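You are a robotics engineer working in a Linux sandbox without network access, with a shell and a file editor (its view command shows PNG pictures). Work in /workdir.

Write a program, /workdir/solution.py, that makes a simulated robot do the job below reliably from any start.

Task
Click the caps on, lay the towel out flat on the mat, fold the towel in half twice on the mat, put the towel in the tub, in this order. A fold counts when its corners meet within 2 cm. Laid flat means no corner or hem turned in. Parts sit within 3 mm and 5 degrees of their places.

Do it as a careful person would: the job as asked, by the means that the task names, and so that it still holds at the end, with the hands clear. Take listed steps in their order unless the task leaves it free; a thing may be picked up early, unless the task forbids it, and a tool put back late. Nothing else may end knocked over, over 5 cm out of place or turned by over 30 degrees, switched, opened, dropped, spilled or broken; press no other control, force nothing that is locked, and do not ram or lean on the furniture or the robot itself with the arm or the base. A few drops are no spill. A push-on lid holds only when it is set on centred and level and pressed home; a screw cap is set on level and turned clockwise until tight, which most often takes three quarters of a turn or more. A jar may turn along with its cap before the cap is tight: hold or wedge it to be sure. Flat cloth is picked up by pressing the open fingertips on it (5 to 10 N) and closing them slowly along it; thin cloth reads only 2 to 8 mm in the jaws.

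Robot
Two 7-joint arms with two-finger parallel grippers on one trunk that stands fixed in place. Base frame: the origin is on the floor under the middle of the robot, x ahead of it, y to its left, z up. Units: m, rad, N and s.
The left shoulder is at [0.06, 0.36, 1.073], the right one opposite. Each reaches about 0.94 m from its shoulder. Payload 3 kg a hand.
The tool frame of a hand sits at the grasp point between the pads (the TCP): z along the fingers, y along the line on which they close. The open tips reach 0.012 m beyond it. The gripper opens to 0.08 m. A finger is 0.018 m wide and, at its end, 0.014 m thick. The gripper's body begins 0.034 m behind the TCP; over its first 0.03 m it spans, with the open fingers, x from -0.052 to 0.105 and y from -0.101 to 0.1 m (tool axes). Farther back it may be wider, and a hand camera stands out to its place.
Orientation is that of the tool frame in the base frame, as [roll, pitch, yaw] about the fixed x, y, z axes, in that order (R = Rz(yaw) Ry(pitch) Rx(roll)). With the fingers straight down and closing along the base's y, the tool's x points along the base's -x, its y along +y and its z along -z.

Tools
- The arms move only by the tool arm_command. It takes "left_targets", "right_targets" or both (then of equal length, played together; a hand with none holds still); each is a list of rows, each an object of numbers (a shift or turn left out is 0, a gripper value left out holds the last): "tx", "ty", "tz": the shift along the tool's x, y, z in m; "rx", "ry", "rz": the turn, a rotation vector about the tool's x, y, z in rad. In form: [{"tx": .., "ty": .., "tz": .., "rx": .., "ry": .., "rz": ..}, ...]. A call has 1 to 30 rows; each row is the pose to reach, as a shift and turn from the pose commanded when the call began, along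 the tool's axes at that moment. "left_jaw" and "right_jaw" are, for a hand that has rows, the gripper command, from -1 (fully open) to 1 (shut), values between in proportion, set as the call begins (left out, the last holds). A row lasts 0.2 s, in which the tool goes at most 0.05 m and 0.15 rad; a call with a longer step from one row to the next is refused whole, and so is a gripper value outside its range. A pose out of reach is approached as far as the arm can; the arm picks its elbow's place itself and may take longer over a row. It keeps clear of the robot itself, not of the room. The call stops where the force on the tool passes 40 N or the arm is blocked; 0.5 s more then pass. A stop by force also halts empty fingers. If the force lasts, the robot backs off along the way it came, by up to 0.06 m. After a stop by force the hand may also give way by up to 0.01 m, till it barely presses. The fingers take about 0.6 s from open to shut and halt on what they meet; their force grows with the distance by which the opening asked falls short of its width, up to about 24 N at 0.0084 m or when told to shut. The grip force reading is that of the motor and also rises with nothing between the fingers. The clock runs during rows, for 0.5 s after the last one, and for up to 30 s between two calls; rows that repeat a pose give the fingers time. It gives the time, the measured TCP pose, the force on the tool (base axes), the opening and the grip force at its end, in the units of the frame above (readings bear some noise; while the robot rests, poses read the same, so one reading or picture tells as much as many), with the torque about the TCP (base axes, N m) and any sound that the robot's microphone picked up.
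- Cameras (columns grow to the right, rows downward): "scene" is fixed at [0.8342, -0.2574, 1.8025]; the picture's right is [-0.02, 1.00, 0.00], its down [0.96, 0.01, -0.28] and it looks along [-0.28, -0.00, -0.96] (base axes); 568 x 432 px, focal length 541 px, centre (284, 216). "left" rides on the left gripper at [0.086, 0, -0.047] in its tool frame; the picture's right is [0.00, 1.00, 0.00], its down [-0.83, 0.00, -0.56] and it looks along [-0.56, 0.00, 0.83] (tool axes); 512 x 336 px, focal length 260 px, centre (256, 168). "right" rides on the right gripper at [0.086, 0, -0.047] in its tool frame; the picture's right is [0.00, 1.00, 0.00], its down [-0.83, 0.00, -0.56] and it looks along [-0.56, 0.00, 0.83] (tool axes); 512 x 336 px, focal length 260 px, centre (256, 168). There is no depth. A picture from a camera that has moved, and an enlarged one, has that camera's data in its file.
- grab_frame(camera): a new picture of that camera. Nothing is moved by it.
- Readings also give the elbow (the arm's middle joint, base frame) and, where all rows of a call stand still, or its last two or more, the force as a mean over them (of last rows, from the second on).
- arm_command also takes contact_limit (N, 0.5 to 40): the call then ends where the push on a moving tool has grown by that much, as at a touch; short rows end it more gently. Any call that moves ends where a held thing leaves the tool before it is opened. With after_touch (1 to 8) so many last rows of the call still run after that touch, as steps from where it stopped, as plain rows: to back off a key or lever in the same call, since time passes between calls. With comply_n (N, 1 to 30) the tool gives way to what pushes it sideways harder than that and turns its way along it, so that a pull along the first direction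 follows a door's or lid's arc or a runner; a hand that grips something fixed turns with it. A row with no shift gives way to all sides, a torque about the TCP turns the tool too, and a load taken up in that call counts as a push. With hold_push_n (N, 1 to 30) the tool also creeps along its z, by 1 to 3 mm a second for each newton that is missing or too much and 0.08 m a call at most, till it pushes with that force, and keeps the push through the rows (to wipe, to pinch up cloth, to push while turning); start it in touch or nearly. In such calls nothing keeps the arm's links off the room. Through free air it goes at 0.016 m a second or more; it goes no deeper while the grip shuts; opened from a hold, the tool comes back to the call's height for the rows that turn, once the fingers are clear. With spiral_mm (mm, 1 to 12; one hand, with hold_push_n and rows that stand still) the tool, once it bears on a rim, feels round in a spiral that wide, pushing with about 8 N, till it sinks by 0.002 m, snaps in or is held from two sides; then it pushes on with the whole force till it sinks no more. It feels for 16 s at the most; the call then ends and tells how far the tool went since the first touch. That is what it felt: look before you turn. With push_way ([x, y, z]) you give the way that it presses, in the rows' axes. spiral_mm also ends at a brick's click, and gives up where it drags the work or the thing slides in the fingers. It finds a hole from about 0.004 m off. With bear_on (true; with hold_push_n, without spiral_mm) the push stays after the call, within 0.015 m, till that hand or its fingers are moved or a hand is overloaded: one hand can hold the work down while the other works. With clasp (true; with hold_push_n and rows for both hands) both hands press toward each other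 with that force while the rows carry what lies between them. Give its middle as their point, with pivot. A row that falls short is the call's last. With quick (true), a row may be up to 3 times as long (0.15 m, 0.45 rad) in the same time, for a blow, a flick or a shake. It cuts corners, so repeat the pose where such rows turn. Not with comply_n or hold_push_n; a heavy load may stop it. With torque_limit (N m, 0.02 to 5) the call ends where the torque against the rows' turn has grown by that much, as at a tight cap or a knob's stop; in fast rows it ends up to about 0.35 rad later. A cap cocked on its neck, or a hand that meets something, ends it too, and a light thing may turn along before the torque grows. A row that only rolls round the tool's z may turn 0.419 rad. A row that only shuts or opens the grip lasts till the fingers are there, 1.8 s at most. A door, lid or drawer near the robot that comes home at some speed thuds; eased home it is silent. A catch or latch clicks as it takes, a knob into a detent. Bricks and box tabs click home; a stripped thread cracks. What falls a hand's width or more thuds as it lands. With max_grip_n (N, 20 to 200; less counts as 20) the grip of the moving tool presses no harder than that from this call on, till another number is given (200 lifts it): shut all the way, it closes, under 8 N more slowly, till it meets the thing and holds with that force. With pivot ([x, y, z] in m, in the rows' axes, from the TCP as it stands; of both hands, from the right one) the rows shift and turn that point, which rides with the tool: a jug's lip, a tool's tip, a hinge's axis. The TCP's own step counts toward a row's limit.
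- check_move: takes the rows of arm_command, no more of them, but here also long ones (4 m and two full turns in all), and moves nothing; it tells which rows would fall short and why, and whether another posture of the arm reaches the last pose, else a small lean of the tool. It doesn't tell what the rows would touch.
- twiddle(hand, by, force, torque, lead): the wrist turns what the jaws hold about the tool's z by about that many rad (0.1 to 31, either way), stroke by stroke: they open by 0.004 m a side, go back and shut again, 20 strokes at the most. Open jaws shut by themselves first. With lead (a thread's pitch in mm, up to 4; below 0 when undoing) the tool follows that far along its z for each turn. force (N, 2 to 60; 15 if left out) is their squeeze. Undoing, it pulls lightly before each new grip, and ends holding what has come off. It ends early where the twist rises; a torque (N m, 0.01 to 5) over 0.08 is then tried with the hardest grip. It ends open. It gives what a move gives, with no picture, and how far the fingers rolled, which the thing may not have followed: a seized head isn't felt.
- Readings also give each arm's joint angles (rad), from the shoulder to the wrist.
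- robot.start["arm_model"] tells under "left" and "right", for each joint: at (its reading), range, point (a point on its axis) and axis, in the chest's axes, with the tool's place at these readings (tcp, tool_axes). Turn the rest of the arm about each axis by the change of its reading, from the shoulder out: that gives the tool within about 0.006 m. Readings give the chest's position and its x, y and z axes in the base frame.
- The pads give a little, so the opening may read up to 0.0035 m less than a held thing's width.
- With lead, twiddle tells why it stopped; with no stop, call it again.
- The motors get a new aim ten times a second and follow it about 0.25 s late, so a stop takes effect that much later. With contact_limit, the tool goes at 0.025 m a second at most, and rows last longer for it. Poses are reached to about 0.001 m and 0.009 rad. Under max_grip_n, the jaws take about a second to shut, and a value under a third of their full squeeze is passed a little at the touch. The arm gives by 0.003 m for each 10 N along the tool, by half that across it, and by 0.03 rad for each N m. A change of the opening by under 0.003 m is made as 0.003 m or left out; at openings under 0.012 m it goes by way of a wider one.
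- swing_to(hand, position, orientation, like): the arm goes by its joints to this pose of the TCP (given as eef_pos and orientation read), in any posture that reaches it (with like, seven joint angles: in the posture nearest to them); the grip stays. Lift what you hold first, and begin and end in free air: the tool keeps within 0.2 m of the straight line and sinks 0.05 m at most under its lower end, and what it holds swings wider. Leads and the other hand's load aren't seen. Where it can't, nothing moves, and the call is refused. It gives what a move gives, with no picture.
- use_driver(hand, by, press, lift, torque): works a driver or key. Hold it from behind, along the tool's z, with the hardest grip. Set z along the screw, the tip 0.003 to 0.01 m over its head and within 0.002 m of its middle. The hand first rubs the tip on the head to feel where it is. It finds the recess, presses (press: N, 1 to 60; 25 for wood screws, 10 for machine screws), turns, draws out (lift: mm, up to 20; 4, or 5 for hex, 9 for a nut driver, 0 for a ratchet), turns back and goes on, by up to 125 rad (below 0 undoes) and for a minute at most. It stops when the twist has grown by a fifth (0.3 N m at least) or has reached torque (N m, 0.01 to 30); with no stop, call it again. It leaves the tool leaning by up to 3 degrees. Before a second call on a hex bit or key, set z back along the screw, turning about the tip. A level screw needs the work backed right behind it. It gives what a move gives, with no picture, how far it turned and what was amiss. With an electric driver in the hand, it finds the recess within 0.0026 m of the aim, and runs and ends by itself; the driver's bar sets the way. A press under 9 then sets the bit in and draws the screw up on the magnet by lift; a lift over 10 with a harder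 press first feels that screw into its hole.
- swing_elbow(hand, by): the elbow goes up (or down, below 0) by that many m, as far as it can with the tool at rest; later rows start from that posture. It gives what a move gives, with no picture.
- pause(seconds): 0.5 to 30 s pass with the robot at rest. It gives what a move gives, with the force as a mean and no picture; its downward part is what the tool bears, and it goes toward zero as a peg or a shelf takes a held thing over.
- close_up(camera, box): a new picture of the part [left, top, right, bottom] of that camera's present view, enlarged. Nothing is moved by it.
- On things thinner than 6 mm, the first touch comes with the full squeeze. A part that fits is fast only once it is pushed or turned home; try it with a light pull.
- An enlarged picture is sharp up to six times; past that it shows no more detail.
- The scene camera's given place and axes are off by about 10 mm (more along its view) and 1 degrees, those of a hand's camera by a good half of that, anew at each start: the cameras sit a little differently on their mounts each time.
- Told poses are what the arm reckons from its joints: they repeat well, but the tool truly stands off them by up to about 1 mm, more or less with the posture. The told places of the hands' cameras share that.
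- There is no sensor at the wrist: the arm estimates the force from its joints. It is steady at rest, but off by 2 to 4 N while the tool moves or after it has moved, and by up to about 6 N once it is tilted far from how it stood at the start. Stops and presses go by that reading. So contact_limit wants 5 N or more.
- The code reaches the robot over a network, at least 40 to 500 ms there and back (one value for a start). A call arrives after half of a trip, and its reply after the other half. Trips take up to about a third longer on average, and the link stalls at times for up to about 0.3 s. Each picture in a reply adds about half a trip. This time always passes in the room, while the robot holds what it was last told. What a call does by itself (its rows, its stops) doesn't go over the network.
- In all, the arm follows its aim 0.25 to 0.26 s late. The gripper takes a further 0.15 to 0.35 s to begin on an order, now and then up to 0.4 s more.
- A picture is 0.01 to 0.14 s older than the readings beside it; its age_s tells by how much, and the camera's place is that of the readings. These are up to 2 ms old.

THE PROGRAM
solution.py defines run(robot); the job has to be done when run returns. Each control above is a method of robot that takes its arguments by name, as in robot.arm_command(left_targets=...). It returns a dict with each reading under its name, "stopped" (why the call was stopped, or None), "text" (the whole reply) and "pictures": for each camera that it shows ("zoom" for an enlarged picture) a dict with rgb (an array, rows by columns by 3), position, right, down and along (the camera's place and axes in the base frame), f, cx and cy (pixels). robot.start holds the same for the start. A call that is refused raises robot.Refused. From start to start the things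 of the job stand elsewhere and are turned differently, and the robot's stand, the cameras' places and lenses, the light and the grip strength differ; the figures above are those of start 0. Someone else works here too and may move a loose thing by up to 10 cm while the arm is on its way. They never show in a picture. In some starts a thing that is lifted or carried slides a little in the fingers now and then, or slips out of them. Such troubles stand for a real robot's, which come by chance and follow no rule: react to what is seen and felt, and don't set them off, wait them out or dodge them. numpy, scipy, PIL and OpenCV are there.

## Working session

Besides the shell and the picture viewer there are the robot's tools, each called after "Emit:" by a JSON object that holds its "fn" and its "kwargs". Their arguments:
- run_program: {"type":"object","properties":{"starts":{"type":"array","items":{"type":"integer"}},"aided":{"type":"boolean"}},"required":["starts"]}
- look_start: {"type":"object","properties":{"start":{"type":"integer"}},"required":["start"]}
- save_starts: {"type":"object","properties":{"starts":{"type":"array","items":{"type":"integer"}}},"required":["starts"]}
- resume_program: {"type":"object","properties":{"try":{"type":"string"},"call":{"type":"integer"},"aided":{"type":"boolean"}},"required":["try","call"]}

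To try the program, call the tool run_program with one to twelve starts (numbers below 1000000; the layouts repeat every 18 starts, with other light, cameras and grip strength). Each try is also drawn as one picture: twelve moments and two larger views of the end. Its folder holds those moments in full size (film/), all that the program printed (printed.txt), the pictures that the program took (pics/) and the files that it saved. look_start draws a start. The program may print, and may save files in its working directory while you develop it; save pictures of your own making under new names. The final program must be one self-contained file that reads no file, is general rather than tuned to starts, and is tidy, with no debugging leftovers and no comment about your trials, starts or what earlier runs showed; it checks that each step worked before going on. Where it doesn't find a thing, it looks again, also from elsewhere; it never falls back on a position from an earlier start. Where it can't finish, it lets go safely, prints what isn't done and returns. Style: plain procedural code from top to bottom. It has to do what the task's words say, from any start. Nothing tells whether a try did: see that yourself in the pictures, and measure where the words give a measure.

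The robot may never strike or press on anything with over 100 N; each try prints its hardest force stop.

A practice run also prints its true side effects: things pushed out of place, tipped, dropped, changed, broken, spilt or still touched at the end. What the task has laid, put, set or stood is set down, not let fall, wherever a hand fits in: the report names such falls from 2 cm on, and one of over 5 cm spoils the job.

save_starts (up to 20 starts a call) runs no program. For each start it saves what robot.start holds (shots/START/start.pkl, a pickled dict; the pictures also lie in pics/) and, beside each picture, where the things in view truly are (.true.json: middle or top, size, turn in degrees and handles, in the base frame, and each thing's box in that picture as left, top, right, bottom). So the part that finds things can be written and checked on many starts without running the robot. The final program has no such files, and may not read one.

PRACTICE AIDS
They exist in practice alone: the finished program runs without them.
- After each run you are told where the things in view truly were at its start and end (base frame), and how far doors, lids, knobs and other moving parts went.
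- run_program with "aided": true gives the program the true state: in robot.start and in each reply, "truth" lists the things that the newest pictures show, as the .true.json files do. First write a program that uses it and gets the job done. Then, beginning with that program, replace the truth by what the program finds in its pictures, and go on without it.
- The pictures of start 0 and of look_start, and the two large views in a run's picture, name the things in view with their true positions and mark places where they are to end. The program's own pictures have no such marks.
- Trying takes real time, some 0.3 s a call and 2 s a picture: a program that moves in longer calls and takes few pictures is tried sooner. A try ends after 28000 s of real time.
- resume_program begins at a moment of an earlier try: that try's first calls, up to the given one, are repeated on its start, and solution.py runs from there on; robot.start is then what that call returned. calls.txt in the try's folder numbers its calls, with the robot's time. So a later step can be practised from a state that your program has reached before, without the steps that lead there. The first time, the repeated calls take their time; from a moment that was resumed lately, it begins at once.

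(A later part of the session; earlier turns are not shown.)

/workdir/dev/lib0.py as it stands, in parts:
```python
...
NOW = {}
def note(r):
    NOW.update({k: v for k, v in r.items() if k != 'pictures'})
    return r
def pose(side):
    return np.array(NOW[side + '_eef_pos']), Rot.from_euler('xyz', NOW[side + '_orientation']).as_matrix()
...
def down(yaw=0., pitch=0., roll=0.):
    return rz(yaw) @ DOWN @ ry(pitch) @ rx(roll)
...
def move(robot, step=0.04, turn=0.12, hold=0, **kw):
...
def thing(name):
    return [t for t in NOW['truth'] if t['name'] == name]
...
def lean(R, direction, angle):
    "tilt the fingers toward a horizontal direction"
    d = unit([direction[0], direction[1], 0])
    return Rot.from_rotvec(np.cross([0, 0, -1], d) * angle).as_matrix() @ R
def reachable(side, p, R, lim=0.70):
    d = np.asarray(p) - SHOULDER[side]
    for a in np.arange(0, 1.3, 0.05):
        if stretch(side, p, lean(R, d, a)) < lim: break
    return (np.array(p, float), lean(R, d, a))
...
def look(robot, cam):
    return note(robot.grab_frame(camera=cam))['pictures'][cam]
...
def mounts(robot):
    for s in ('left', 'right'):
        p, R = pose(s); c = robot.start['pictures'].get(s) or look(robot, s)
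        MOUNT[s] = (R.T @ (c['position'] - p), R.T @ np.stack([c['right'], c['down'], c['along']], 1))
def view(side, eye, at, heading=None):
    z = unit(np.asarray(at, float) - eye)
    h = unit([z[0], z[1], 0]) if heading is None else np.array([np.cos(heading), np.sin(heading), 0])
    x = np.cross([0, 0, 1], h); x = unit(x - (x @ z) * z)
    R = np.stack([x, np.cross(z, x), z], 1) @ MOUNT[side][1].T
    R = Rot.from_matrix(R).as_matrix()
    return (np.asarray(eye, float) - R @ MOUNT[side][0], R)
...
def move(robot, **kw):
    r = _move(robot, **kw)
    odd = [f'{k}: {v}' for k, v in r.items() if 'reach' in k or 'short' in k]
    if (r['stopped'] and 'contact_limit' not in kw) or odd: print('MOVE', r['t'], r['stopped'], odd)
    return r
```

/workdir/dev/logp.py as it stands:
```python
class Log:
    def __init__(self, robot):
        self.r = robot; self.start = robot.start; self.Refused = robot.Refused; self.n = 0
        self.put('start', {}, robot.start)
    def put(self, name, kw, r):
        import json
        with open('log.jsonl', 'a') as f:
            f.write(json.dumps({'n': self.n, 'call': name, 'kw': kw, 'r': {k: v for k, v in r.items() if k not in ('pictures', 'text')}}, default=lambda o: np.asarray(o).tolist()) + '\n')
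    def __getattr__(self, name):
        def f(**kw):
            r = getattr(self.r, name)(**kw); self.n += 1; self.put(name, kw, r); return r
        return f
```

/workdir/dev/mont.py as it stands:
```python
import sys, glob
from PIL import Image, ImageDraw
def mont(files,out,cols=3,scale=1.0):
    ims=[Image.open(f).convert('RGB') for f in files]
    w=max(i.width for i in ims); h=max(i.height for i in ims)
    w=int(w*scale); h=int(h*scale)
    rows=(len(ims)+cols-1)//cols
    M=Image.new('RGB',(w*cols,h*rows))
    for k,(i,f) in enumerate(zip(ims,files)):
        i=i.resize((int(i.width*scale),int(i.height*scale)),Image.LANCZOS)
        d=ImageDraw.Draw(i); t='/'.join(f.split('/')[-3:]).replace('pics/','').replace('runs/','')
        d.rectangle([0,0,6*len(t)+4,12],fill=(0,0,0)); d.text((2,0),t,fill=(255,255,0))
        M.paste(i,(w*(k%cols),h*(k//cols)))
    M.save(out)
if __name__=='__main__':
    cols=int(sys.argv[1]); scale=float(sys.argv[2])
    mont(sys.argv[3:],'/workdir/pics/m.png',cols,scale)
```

Emit:
{"fn": "run_program", "kwargs": {"starts": [4,16], "aided": true}}

```text
start 4: the program ran to its end; ended at 84 s after 31 calls; force stops 0; side effects: none; picture: runs/006_start4/film.png
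truly, at the start (base frame, m): glue manifold middle [0.511, -0.686, 0.763], turned -92.0 degrees; yellow port cap middle [0.326, -0.628, 0.749], turned 34.0 degrees; yellow port cap middle [0.4, -0.68, 0.749], turned -173.0 degrees; yellow port cap middle [0.38, -0.747, 0.749], turned 62.0 degrees; yellow port cap middle [0.321, -0.747, 0.749], turned 97.0 degrees; towel middle [0.605, -0.123, 0.755], its own corners [[0.588, -0.118, 0.741], [0.568, -0.193, 0.743], [0.555, -0.166, 0.759], [0.669, -0.017, 0.741]], 28% lying open; mat top [0.49, -0.405, 0.741], turned -90.0 degrees; tub top [0.39, -0.08, 0.744], turned -90.0 degrees; burnt screen middle [0.74, -0.245, 0.765], turned -90.0 degrees; tub middle [0.39, -0.08, 0.765], turned -90.0 degrees; screen retainer middle [0.77, -0.185, 0.745], turned -90.0 degrees; new screen middle [0.725, -0.305, 0.765], turned -90.0 degrees; filter bell middle [0.735, -0.545, 0.777], turned -90.0 degrees; glue filter base middle [0.745, -0.42, 0.803], turned -90.0 degrees; scrap tray middle [0.67, -0.675, 0.755], turned -90.0 degrees
truly, at the end (base frame, m): glue manifold middle [0.511, -0.686, 0.763], turned -92.0 degrees; yellow port cap middle [0.326, -0.628, 0.749], turned 34.0 degrees; yellow port cap middle [0.4, -0.68, 0.749], turned -173.0 degrees; yellow port cap middle [0.38, -0.747, 0.749], turned 62.0 degrees; yellow port cap middle [0.321, -0.747, 0.749], turned 97.0 degrees; towel middle [0.605, -0.123, 0.755], its own corners [[0.588, -0.118, 0.741], [0.568, -0.193, 0.743], [0.555, -0.166, 0.759], [0.669, -0.017, 0.741]], 28% lying open; mat top [0.49, -0.405, 0.741], turned -90.0 degrees; tub top [0.39, -0.08, 0.744], turned -90.0 degrees; burnt screen middle [0.74, -0.245, 0.765], turned -90.0 degrees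; new screen middle [0.725, -0.305, 0.765], turned -90.0 degrees; tub middle [0.39, -0.08, 0.765], turned -90.0 degrees; screen retainer middle [0.77, -0.185, 0.745], turned -90.0 degrees; scrap tray middle [0.67, -0.675, 0.755], turned -90.0 degrees; filter bell middle [0.735, -0.545, 0.777], turned -90.0 degrees
truly, parts that move: press lever turns from 0 (shut) to 105 (open) degrees: -0 at the start, -0 to -0 on the way, -0 at the end; press ram slides from 0 (shut) to 26 (open) mm: 0 at the start, 0 to 0 on the way, 0 at the end
wall t 5.6 stopped stopped in row 13 (right hand): the force on the tool changed by as much as was asked; the commanded pose now lies on the row's line, as far along as the tool got
    right [0.44, -0.6997, 0.8912] [-3.141, 0.002, 3.14] F [-0.2, 0.6, -0.3] gap 0.0 31.2
wall2 t 12.1 stopped stopped in row 3 (right hand): the force on the tool changed by as much as was asked; the commanded pose now lies on the row's line, as far along as the tool got
    right [0.4402, -0.6915, 0.8907] [3.142, -0.003, -1.571] F [0.3, -0.5, -1.7] gap 0.0 30.8
wall3 t 25.3 stopped stopped in row 17 (right hand): the force on the tool changed by as much as was asked; the commanded pose now lies on the row's line, as far along as the tool got
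    right [0.4411, -0.7478, 0.891] [-3.14, -0.003, 1.574] F [0.0, 0.8, -1.0] gap 0.0 30.7
counter t 35.5 stopped stopped in row 11 (left hand): the force on the tool changed by as much as was asked; the commanded pose now lies on the row's line, as far along as the tool got
    left [0.5692, 0.0497, 0.8209] [3.14, 0.002, 3.141] F [1.2, -0.5, 0.1] gap 0.0 31.2
see t 42.0 stopped None
    left [0.4411, -0.1551, 0.9415] [-3.141, 0.0, -3.14] F [0.7, 0.3, 0.0] gap 0.0799 0.1
    right [0.441, -0.5044, 0.9912] [-3.138, 0.799, -1.566] F [1.9, -0.9, -0.4] gap 0.0 30.6
see t 46.1 stopped None
    left [0.4401, -0.1546, 0.9406] [-3.14, 0.002, 1.569] F [0.2, -0.9, 0.5] gap 0.0799 0.1
    right [0.4407, -0.5046, 0.9911] [-3.141, 0.8, -1.569] F [1.4, -1.1, -0.4] gap 0.0 31.1
real 109.07773804664612

start 16: the program ran to its end; ended at 81 s after 31 calls; force stops 0; side effects: none; picture: runs/006_start16/film.png
truly, at the start (base frame, m): glue manifold middle [0.429, -0.456, 0.763], turned -176.0 degrees; yellow port cap middle [0.534, -0.395, 0.749], turned -23.0 degrees; yellow port cap middle [0.469, -0.39, 0.749], turned -3.0 degrees; yellow port cap middle [0.588, -0.443, 0.749], turned 110.0 degrees; yellow port cap middle [0.405, -0.378, 0.749], turned 126.0 degrees; towel middle [0.669, 0.133, 0.755], its own corners [[0.649, 0.132, 0.741], [0.621, 0.073, 0.772], [0.629, 0.066, 0.761], [0.703, 0.238, 0.741]], 28% lying open; mat top [0.54, -0.155, 0.741], turned -90.0 degrees; tub top [0.44, 0.17, 0.744], turned -90.0 degrees; burnt screen middle [0.79, 0.005, 0.765], turned -90.0 degrees; new screen middle [0.775, -0.055, 0.765], turned -90.0 degrees; tub middle [0.44, 0.17, 0.765], turned -90.0 degrees; screen retainer middle [0.82, 0.065, 0.745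], turned -90.0 degrees; glue filter base middle [0.795, -0.17, 0.803], turned -90.0 degrees; scrap tray middle [0.72, -0.425, 0.755], turned -90.0 degrees; filter bell middle [0.785, -0.295, 0.777], turned -90.0 degrees; rubber stamp middle [0.49, 0.455, 0.918], turned -90.0 degrees
truly, at the end (base frame, m): glue manifold middle [0.429, -0.456, 0.763], turned -176.0 degrees; yellow port cap middle [0.534, -0.395, 0.749], turned -23.0 degrees; yellow port cap middle [0.469, -0.39, 0.749], turned -3.0 degrees; yellow port cap middle [0.588, -0.443, 0.749], turned 110.0 degrees; yellow port cap middle [0.405, -0.378, 0.749], turned 126.0 degrees; towel middle [0.669, 0.133, 0.755], its own corners [[0.649, 0.132, 0.741], [0.621, 0.073, 0.772], [0.629, 0.066, 0.761], [0.703, 0.238, 0.741]], 28% lying open; mat top [0.54, -0.155, 0.741], turned -90.0 degrees; burnt screen middle [0.79, 0.005, 0.765], turned -90.0 degrees; new screen middle [0.775, -0.055, 0.765], turned -90.0 degrees; screen retainer middle [0.82, 0.065, 0.745], turned -90.0 degrees; tub middle [0.44, 0.17, 0.765], turned -90.0 degrees; rubber stamp middle [0.49, 0.455, 0.918], turned -90.0 degrees; scrap tray middle [0.72, -0.425, 0.755], turned -90.0 degrees; filter bell middle [0.785, -0.295, 0.777], turned -90.0 degrees
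truly, parts that move: press lever turns from 0 (shut) to 105 (open) degrees: -0 at the start, -0 to -0 on the way, -0 at the end; press ram slides from 0 (shut) to 26 (open) mm: 0 at the start, 0 to 0 on the way, 0 at the end
wall t 6.0 stopped stopped in row 14 (right hand): the force on the tool changed by as much as was asked; the commanded pose now lies on the row's line, as far along as the tool got
    right [0.49, -0.4495, 0.891] [-3.14, -0.003, -3.137] F [0.8, 2.7, -0.3] gap 0.0 21.3
wall2 t 12.2 stopped stopped in row 4 (right hand): the force on the tool changed by as much as was asked; the commanded pose now lies on the row's line, as far along as the tool got
    right [0.4898, -0.4411, 0.8911] [-3.138, -0.003, -1.567] F [-0.9, 3.2, 0.6] gap 0.0 21.8
wall3 t 25.0 stopped stopped in row 18 (right hand): the force on the tool changed by as much as was asked; the commanded pose now lies on the row's line, as far along as the tool got
    right [0.49, -0.4978, 0.8915] [-3.14, 0.001, 1.578] F [0.4, 2.5, 0.7] gap 0.0 21.1
counter t 35.2 stopped stopped in row 10 (left hand): the force on the tool changed by as much as was asked; the commanded pose now lies on the row's line, as far along as the tool got
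    left [0.6199, 0.2996, 0.8206] [3.14, 0.002, 3.138] F [0.2, -0.1, 1.4] gap 0.0 19.2
see t 41.2 stopped None
    left [0.4912, 0.0944, 0.942] [-3.141, -0.004, -3.137] F [0.7, -0.5, -2.1] gap 0.0798 0.1
    right [0.4894, -0.2546, 0.9909] [-3.14, 0.803, -1.565] F [0.5, 0.5, 1.7] gap 0.0 21.6
see t 45.0 stopped None
    left [0.4904, 0.0949, 0.941] [-3.138, 0.002, 1.569] F [1.6, 0.2, -0.2] gap 0.0798 0.1
    right [0.4896, -0.2549, 0.9908] [3.14, 0.803, -1.571] F [1.6, 2.1, 1.4] gap 0.0 20.4
real 103.04214668273926
```

```bash
cd /workdir; ls runs/006_start4; python3 dev/mont.py 2 1.5 $(ls runs/006_start4/pics/*right.png | grep -v 000_); cat > dev/kin.py <<'E'
import numpy as np, json
from scipy.spatial.transform import Rotation as Rot
def fk(m,q):
    R=np.eye(3); t=np.zeros(3); pts=[]; axes=[]
    for p,a,q0,qi in zip(m['point'],m['axis'],m['at'],q):
        p=np.array(p); a=np.array(a); a=a/np.linalg.norm(a)
        pts.append(R@p+t); axes.append(R@a)
        Q=Rot.from_rotvec(a*(qi-q0)).as_matrix()
        t=t+R@(p-Q@p); R=R@Q
    c=np.array([0,0,1.073])
    return np.array(pts)+c,np.array(axes),R@np.array(m['tcp'])+t+c,R@np.array(m['tool_axes']).T
def log(path): return [json.loads(l) for l in open(path)]
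E
python3 -c "
import sys; sys.path.insert(0,'dev')
from kin import *
np.set_printoptions(precision=3,suppress=True,linewidth=200)
L=log('runs/006_start16/log.jsonl'); m=L[0]['r']['arm_model']
for s in ['right','left']:
  last=None
  for e in L:
    r=e['r']
    if s+'_joint angles' not in r: continue
    q=np.array(r[s+'_joint angles'])
    if last is not None and abs(q-last).max()<0.02: continue
    last=q
    pts,ax,p,R=fk(m[s],q)
    S,E,W=pts[0],pts[3],pts[5]
    u=(W-S)/np.linalg.norm(W-S); e_=E-S-((E-S)@u)*u; up=np.array([0,0,1])-u[2]*u
    sw=np.arctan2(np.cross(up,e_)@u,up@e_)
    print(s[0],e['n'],q,'err %.4f'%np.linalg.norm(p-r[s+'_eef_pos']),'p',p,'z',R[:,2],'E',E,'swivel %.2f'%sw)
"
```

```text
calls.txt
film
film.png
log.jsonl
pics
printed.txt
solution.py
r 0 [-0.016 -0.496  0.012  2.709  0.005  0.929 -0.01 ] err 0.0008 p [ 0.427 -0.362  1.019] z [-0.    -0.002 -1.   ] E [-0.018 -0.358  1.39 ] swivel -0.01
r 1 [-0.056 -0.003 -0.049  2.621 -0.002  0.527 -0.106] err 0.0004 p [ 0.49  -0.405  0.891] z [-0.003 -0.    -1.   ] E [ 0.141 -0.369  1.389] swivel 0.00
r 2 [-0.106  0.014 -0.098  2.599 -0.002  0.534 -0.208] err 0.0008 p [ 0.49  -0.449  0.89 ] z [-0.006 -0.001 -1.   ] E [ 0.145 -0.377  1.388] swivel -0.00
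r 3 [ 0.002 -0.01   0.009  2.63   0.003  0.52   0.016] err 0.0004 p [ 0.491 -0.355  0.891] z [ 0.002  0.001 -1.   ] E [ 0.139 -0.359  1.39 ] swivel -0.00
r 4 [-0.084  0.005 -0.089  2.611  0.002  0.524 -1.751] err 0.0008 p [ 0.49  -0.435  0.891] z [ 0.002  0.    -1.   ] E [ 0.143 -0.374  1.389] swivel -0.00
r 6 [ 0.009 -0.007  0.003  2.625  0.002  0.529 -1.559] err 0.0003 p [ 0.491 -0.355  0.891] z [-0.005  0.001 -1.   ] E [ 0.14  -0.359  1.39 ] swivel -0.00
r 7 [-0.003 -0.012  0.014  2.634  0.007  0.515  0.014] err 0.0003 p [ 0.49  -0.355  0.891] z [ 0.005  0.003 -1.   ] E [ 0.139 -0.359  1.39 ] swivel -0.00
r 8 [-0.101  0.005 -0.073  2.608  0.003  0.531  1.389] err 0.0004 p [ 0.49  -0.436  0.891] z [-0.002  0.002 -1.   ] E [ 0.143 -0.374  1.389] swivel -0.00
r 9 [-0.169  0.042 -0.14   2.56   0.009  0.541  1.248] err 0.0003 p [ 0.49  -0.498  0.891] z [-0.001 -0.001 -1.   ] E [ 0.152 -0.387  1.385] swivel -0.01
r 10 [-0.005 -0.009  0.017  2.63  -0.007  0.522  1.592] err 0.0003 p [ 0.49  -0.355  0.891] z [-0.001 -0.004 -1.   ] E [ 0.14  -0.359  1.39 ] swivel -0.00
r 11 [ 0.098 -0.244 -0.089  2.566 -0.023  0.813  0.028] err 0.0003 p [ 0.49  -0.355  0.991] z [ 0.006  0.005 -1.   ] E [ 0.064 -0.367  1.4  ] swivel 0.02
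r 15 [ 0.663 -0.182 -0.667  2.539  0.885  0.967 -2.176] err 0.0012 p [ 0.49  -0.255  0.991] z [-0.     0.719 -0.695] E [ 0.097 -0.396  1.396] swivel 0.12
r 19 [ 0.136 -0.23  -0.009  2.548 -0.007  0.826  0.138] err 0.0002 p [ 0.49  -0.305  0.992] z [-0.002 -0.003 -1.   ] E [ 0.068 -0.36   1.4  ] swivel 0.00
r 20 [ 0.527 -0.033 -0.194  2.693  0.585  0.086 -1.323] err 0.0005 p [ 0.52  -0.241  0.926] z [ 0.358  0.18  -0.916] E [ 0.129 -0.338  1.392] swivel 0.01
r 21 [ 0.206 -0.026 -0.031  2.475 -0.059  1.065  0.449] err 0.0009 p [ 0.445 -0.3    0.924] z [-0.348 -0.113 -0.931] E [ 0.133 -0.347  1.391] swivel 0.00
r 22 [ 0.234 -0.337  0.106  2.52   0.038  1.262  1.232] err 0.0007 p [ 0.396 -0.238  1.021] z [-0.284 -0.096 -0.954] E [ 0.032 -0.358  1.398] swivel -0.04
r 23 [ 0.236 -0.241 -0.161  2.274 -0.024  1.033  0.072] err 0.0002 p [ 0.547 -0.325  1.101] z [ 0.071  0.023 -0.997] E [ 0.067 -0.372  1.399] swivel 0.04
r 24 [ 0.257  0.312 -0.127  1.511  0.136  1.63   0.185] err 0.0008 p [ 0.639 -0.25   1.111] z [-0.312  0.057 -0.948] E [ 0.232 -0.326  1.349] swivel -0.04
r 25 [ 0.236 -0.923 -0.068  2.827 -0.012  0.904  0.372] err 0.0006 p [ 0.393 -0.298  1.115] z [ 0.312  0.104 -0.944] E [-0.135 -0.413  1.329] swivel 0.08
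r 26 [ 0.187  0.072 -0.276  1.925  0.389  1.206  0.569] err 0.0007 p [ 0.632 -0.349  1.098] z [-0.     0.337 -0.941] E [ 0.164 -0.363  1.382] swivel -0.02
r 27 [ 0.227 -0.525  0.012  2.765 -0.269  0.536  0.607] err 0.0003 p [ 0.472 -0.269  1.053] z [ 0.392 -0.05  -0.919] E [-0.025 -0.379  1.388] swivel -0.01
r 28 [ 0.066 -0.454  0.305  2.529 -0.204  1.161  1.323] err 0.0008 p [ 0.43  -0.263  1.066] z [ 0.008 -0.329 -0.944] E [-0.009 -0.34   1.392] swivel -0.16
r 29 [ 0.072 -0.26   0.12   2.621 -0.168  1.234  0.723] err 0.0004 p [ 0.377 -0.331  0.962] z [-0.388 -0.262 -0.884] E [ 0.057 -0.35   1.399] swivel -0.03
r 30 [ 0.126 -0.529  0.035  2.958  0.251  0.719  0.852] err 0.0001 p [ 0.367 -0.296  0.944] z [-0.014  0.146 -0.989] E [-0.028 -0.368  1.387] swivel -0.02
r 31 [ 0.119 -0.478  0.239  2.971 -0.101  0.529  0.682] err 0.0003 p [ 0.384 -0.267  0.938] z [ 0.156 -0.114 -0.981] E [-0.016 -0.349  1.39 ] swivel -0.11
l 0 [ 0.456  0.311  0.084  1.803 -0.03   1.03   0.553] err 0.0004 p [0.607 0.038 1.014] z [-0.001  0.001 -1.   ] E [0.214 0.277 1.349] swivel -0.03
l 1 [ 0.23   0.068 -0.051  2.203  0.003  0.869  0.175] err 0.0008 p [0.59  0.264 0.992] z [ 0.002  0.001 -1.   ] E [0.162 0.34  1.383] swivel 0.00
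l 12 [ 0.204  0.464 -0.037  2.15   0.033  0.525  0.14 ] err 0.0013 p [0.621 0.267 0.822] z [ 0.003 -0.001 -1.   ] E [0.271 0.319 1.319] swivel 0.02
l 13 [ 0.155  0.456 -0.045  2.168  0.037  0.517  0.079] err 0.0003 p [0.62  0.3   0.821] z [ 0.002  0.001 -1.   ] E [0.271 0.331 1.32 ] swivel 0.02
l 14 [ 0.478  0.066  0.073  2.354 -0.01   0.723  0.567] err 0.0006 p [0.492 0.095 0.942] z [-0.     0.002 -1.   ] E [0.149 0.307 1.383] swivel -0.00
l 17 [ 0.407  0.066  0.143  2.358 -0.009  0.719 -1.014] err 0.0007 p [0.491 0.095 0.941] z [-0.002 -0.003 -1.   ] E [0.149 0.309 1.383] swivel -0.01
l 19 [ 0.454  0.063  0.099  2.361 -0.012  0.717  0.565] err 0.0006 p [0.49  0.095 0.941] z [ 0.002  0.001 -1.   ] E [0.148 0.308 1.383] swivel -0.01
l 20 [ 0.504 -0.082  0.117  2.656  0.593  0.22   0.675] err 0.0013 p [0.464 0.101 0.947] z [ 0.237 -0.308 -0.921] E [0.104 0.325 1.395] swivel 0.01
l 21 [ 0.307 -0.276  0.258  2.168  0.157  1.356  1.614] err 0.0001 p [0.425 0.094 1.138] z [-0.139 -0.013 -0.99 ] E [0.045 0.343 1.399] swivel 0.09
l 22 [ 0.326  0.223  0.286  1.909 -0.576  0.932  0.831] err 0.0013 p [0.615 0.049 1.046] z [ 0.344  0.226 -0.912] E [0.192 0.291 1.364] swivel -0.07
l 23 [ 0.131  0.058  0.312  1.941 -0.012  1.103 -0.29 ] err 0.0009 p [0.585 0.114 1.098] z [ 0.035 -0.025 -0.999] E [0.152 0.322 1.384] swivel -0.02
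l 24 [ 0.257  0.166  0.328  2.068 -0.578  1.133  0.202] err 0.0003 p [0.556 0.128 0.998] z [ 0.141  0.444 -0.885] E [0.178 0.301 1.372] swivel -0.06
l 25 [ 0.173  0.091  0.248  1.857 -0.098  1.117  0.846] err 0.0004 p [0.616 0.129 1.118] z [ 0.101  0.027 -0.995] E [0.163 0.321 1.38 ] swivel -0.02
l 26 [ 0.511 -0.199  0.22   2.763  0.539  0.319 -0.33 ] err 0.0001 p [0.393 0.084 0.942] z [ 0.136 -0.282 -0.95 ] E [0.065 0.336 1.399] swivel 0.04
l 27 [ 0.019 -0.162  0.583  2.487  0.112  0.764  1.71 ] err 0.0004 p [0.443 0.099 0.981] z [ 0.031 -0.007 -1.   ] E [0.076 0.314 1.396] swivel 0.09
l 28 [ 0.045 -0.112  0.469  2.053  0.094  1.365  1.025] err 0.0007 p [0.476 0.104 1.11 ] z [-0.172  0.048 -0.984] E [0.096 0.321 1.395] swivel 0.06
l 29 [-0.01   0.037  0.375  1.984  0.265  1.133  0.476] err 0.0007 p [0.572 0.123 1.092] z [-0.086 -0.235 -0.968] E [0.149 0.331 1.386] swivel -0.01
l 30 [0.11  0.099 0.367 2.402 0.086 0.227 1.506] err 0.0012 p [0.57  0.097 0.97 ] z [ 0.34  -0.233 -0.911] E [0.164 0.319 1.38 ] swivel -0.04
l 31 [ 0.148  0.646  0.403  1.114 -0.161  1.892  0.565] err 0.0012 p [0.633 0.108 1.08 ] z [-0.429  0.154 -0.89 ] E [0.303 0.291 1.28 ] swivel -0.25
```

View /workdir/pics/m.png

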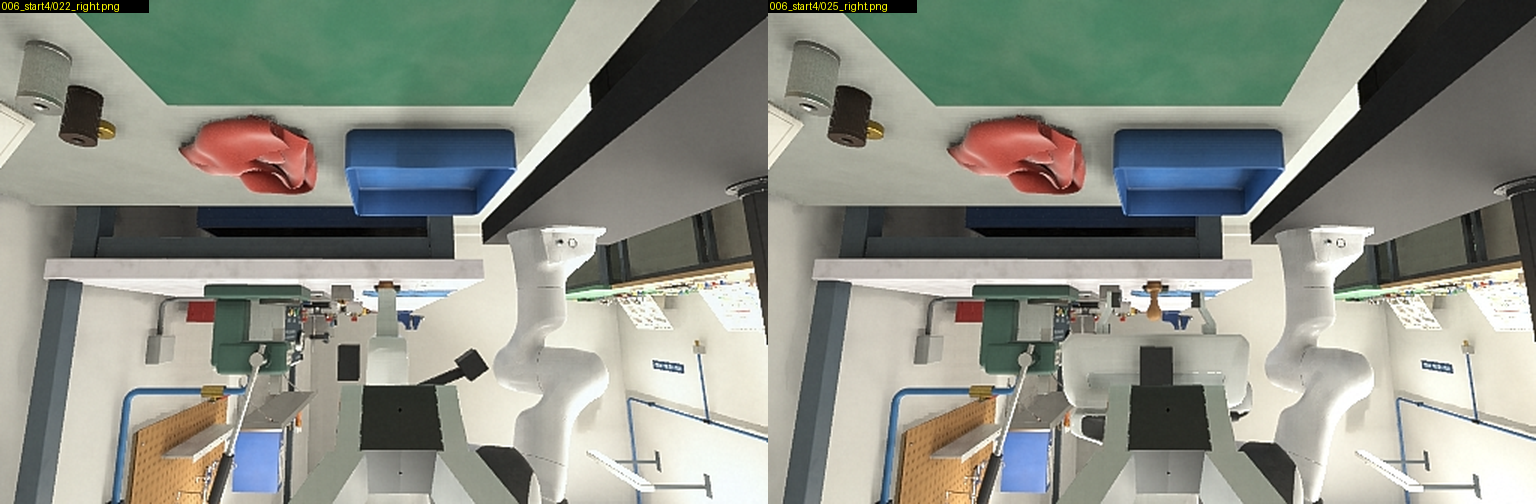

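```bash
cd /workdir; cat > dev/x4.py <<'E'
def run(robot):
    robot = Log(robot)
    note(robot.start); t0 = time.time(); mounts(robot)
    M = np.array(thing('mat')[0]['top'])
    move(robot, right=([M[0] - 0.1, M[1] - 0.2, 1.05], down(0)))
    H = M + [0.03, 0.12, 0.43]
    p0, R0 = pose('right'); p1, R1 = view('right', H + [-0.15, -0.3, -0.12], H + [0, 0, -0.22])
    rv = Rot.from_matrix(R0.T @ R1).as_rotvec()
    for k in (0.4, 0.6, 0.7, 0.8, 0.9, 1):
        r = move(robot, right=(p0 + (p1 - p0) * k, R0 @ Rot.from_rotvec(rv * k).as_matrix()))
        print(k, NOW['right_joint angles'], NOW['right_elbow'], NOW['right_eef_pos'])
        if r['stopped']: break
    move(robot, right=([M[0] - 0.1, M[1] - 0.2, 1.05], down(0)))
    move(robot, left=reachable('left', M + [0, 0.2, 0.35], lean(down(-np.pi / 2), [0, -1], 1.1)))
    look(robot, 'left')
    move(robot, left=reachable('left', M + [0, 0.2, 0.35], lean(down(-1.9), [-0.3, -1], 1.3)))
    look(robot, 'left')
E
cat dev/lib0.py dev/logp.py dev/x4.py > solution.py
```

```text
(no output)
```

Emit:
{"fn": "run_program", "kwargs": {"starts": [16], "aided": true}}

```text
start 16: the program ran to its end; ended at 15 s after 10 calls; force stops 0; side effects: none; picture: runs/007_start16/film.png
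truly, at the start (base frame, m): glue manifold middle [0.429, -0.456, 0.763], turned -176.0 degrees; yellow port cap middle [0.534, -0.395, 0.749], turned -23.0 degrees; yellow port cap middle [0.469, -0.39, 0.749], turned -3.0 degrees; yellow port cap middle [0.588, -0.443, 0.749], turned 110.0 degrees; yellow port cap middle [0.405, -0.378, 0.749], turned 126.0 degrees; towel middle [0.669, 0.133, 0.755], its own corners [[0.649, 0.132, 0.741], [0.621, 0.073, 0.772], [0.629, 0.066, 0.761], [0.703, 0.238, 0.741]], 28% lying open; mat top [0.54, -0.155, 0.741], turned -90.0 degrees; tub top [0.44, 0.17, 0.744], turned -90.0 degrees; burnt screen middle [0.79, 0.005, 0.765], turned -90.0 degrees; new screen middle [0.775, -0.055, 0.765], turned -90.0 degrees; tub middle [0.44, 0.17, 0.765], turned -90.0 degrees; screen retainer middle [0.82, 0.065, 0.745], turned -90.0 degrees; glue filter base middle [0.795, -0.17, 0.803], turned -90.0 degrees; scrap tray middle [0.72, -0.425, 0.755], turned -90.0 degrees; filter bell middle [0.785, -0.295, 0.777], turned -90.0 degrees; rubber stamp middle [0.49, 0.455, 0.918], turned -90.0 degrees
truly, at the end (base frame, m): glue manifold middle [0.429, -0.456, 0.763], turned -176.0 degrees; yellow port cap middle [0.534, -0.395, 0.749], turned -23.0 degrees; yellow port cap middle [0.469, -0.39, 0.749], turned -3.0 degrees; yellow port cap middle [0.588, -0.443, 0.749], turned 110.0 degrees; yellow port cap middle [0.405, -0.378, 0.749], turned 126.0 degrees; towel middle [0.669, 0.133, 0.755], its own corners [[0.649, 0.132, 0.741], [0.621, 0.073, 0.772], [0.629, 0.066, 0.761], [0.703, 0.238, 0.741]], 28% lying open; mat top [0.54, -0.155, 0.741], turned -90.0 degrees; tub middle [0.44, 0.17, 0.765], turned -90.0 degrees; burnt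 screen middle [0.79, 0.005, 0.765], turned -90.0 degrees; new screen middle [0.775, -0.055, 0.765], turned -90.0 degrees; scrap tray middle [0.72, -0.425, 0.755], turned -90.0 degrees; filter bell middle [0.785, -0.295, 0.777], turned -90.0 degrees; screen retainer middle [0.82, 0.065, 0.745], turned -90.0 degrees
0.4 [0.183, -0.581, -0.117, 2.735, 0.162, 0.771, -0.454] [-0.041, -0.388, 1.3819] [0.4498, -0.3125, 1.057]
0.6 [0.318, -0.609, -0.227, 2.775, 0.264, 0.663, -0.719] [-0.0431, -0.4129, 1.378] [0.4539, -0.2913, 1.0614]
0.7 [0.398, -0.607, -0.297, 2.78, 0.319, 0.627, -0.864] [-0.0368, -0.4269, 1.377] [0.4571, -0.2809, 1.0614]
MOVE 6.5 stopped in row 2 (right hand): the arm was blocked (forearm on something outside); the commanded pose is now the measured one []
0.8 [0.422, -0.614, -0.312, 2.784, 0.333, 0.614, -0.904] [-0.0371, -0.4309, 1.3771] [0.457, -0.2762, 1.063]
```

```bash
cd /workdir; python3 dev/mont.py 2 1.5 $(ls runs/007_start16/pics/*left.png | grep -v 000_)
```

```text
(no output)
```

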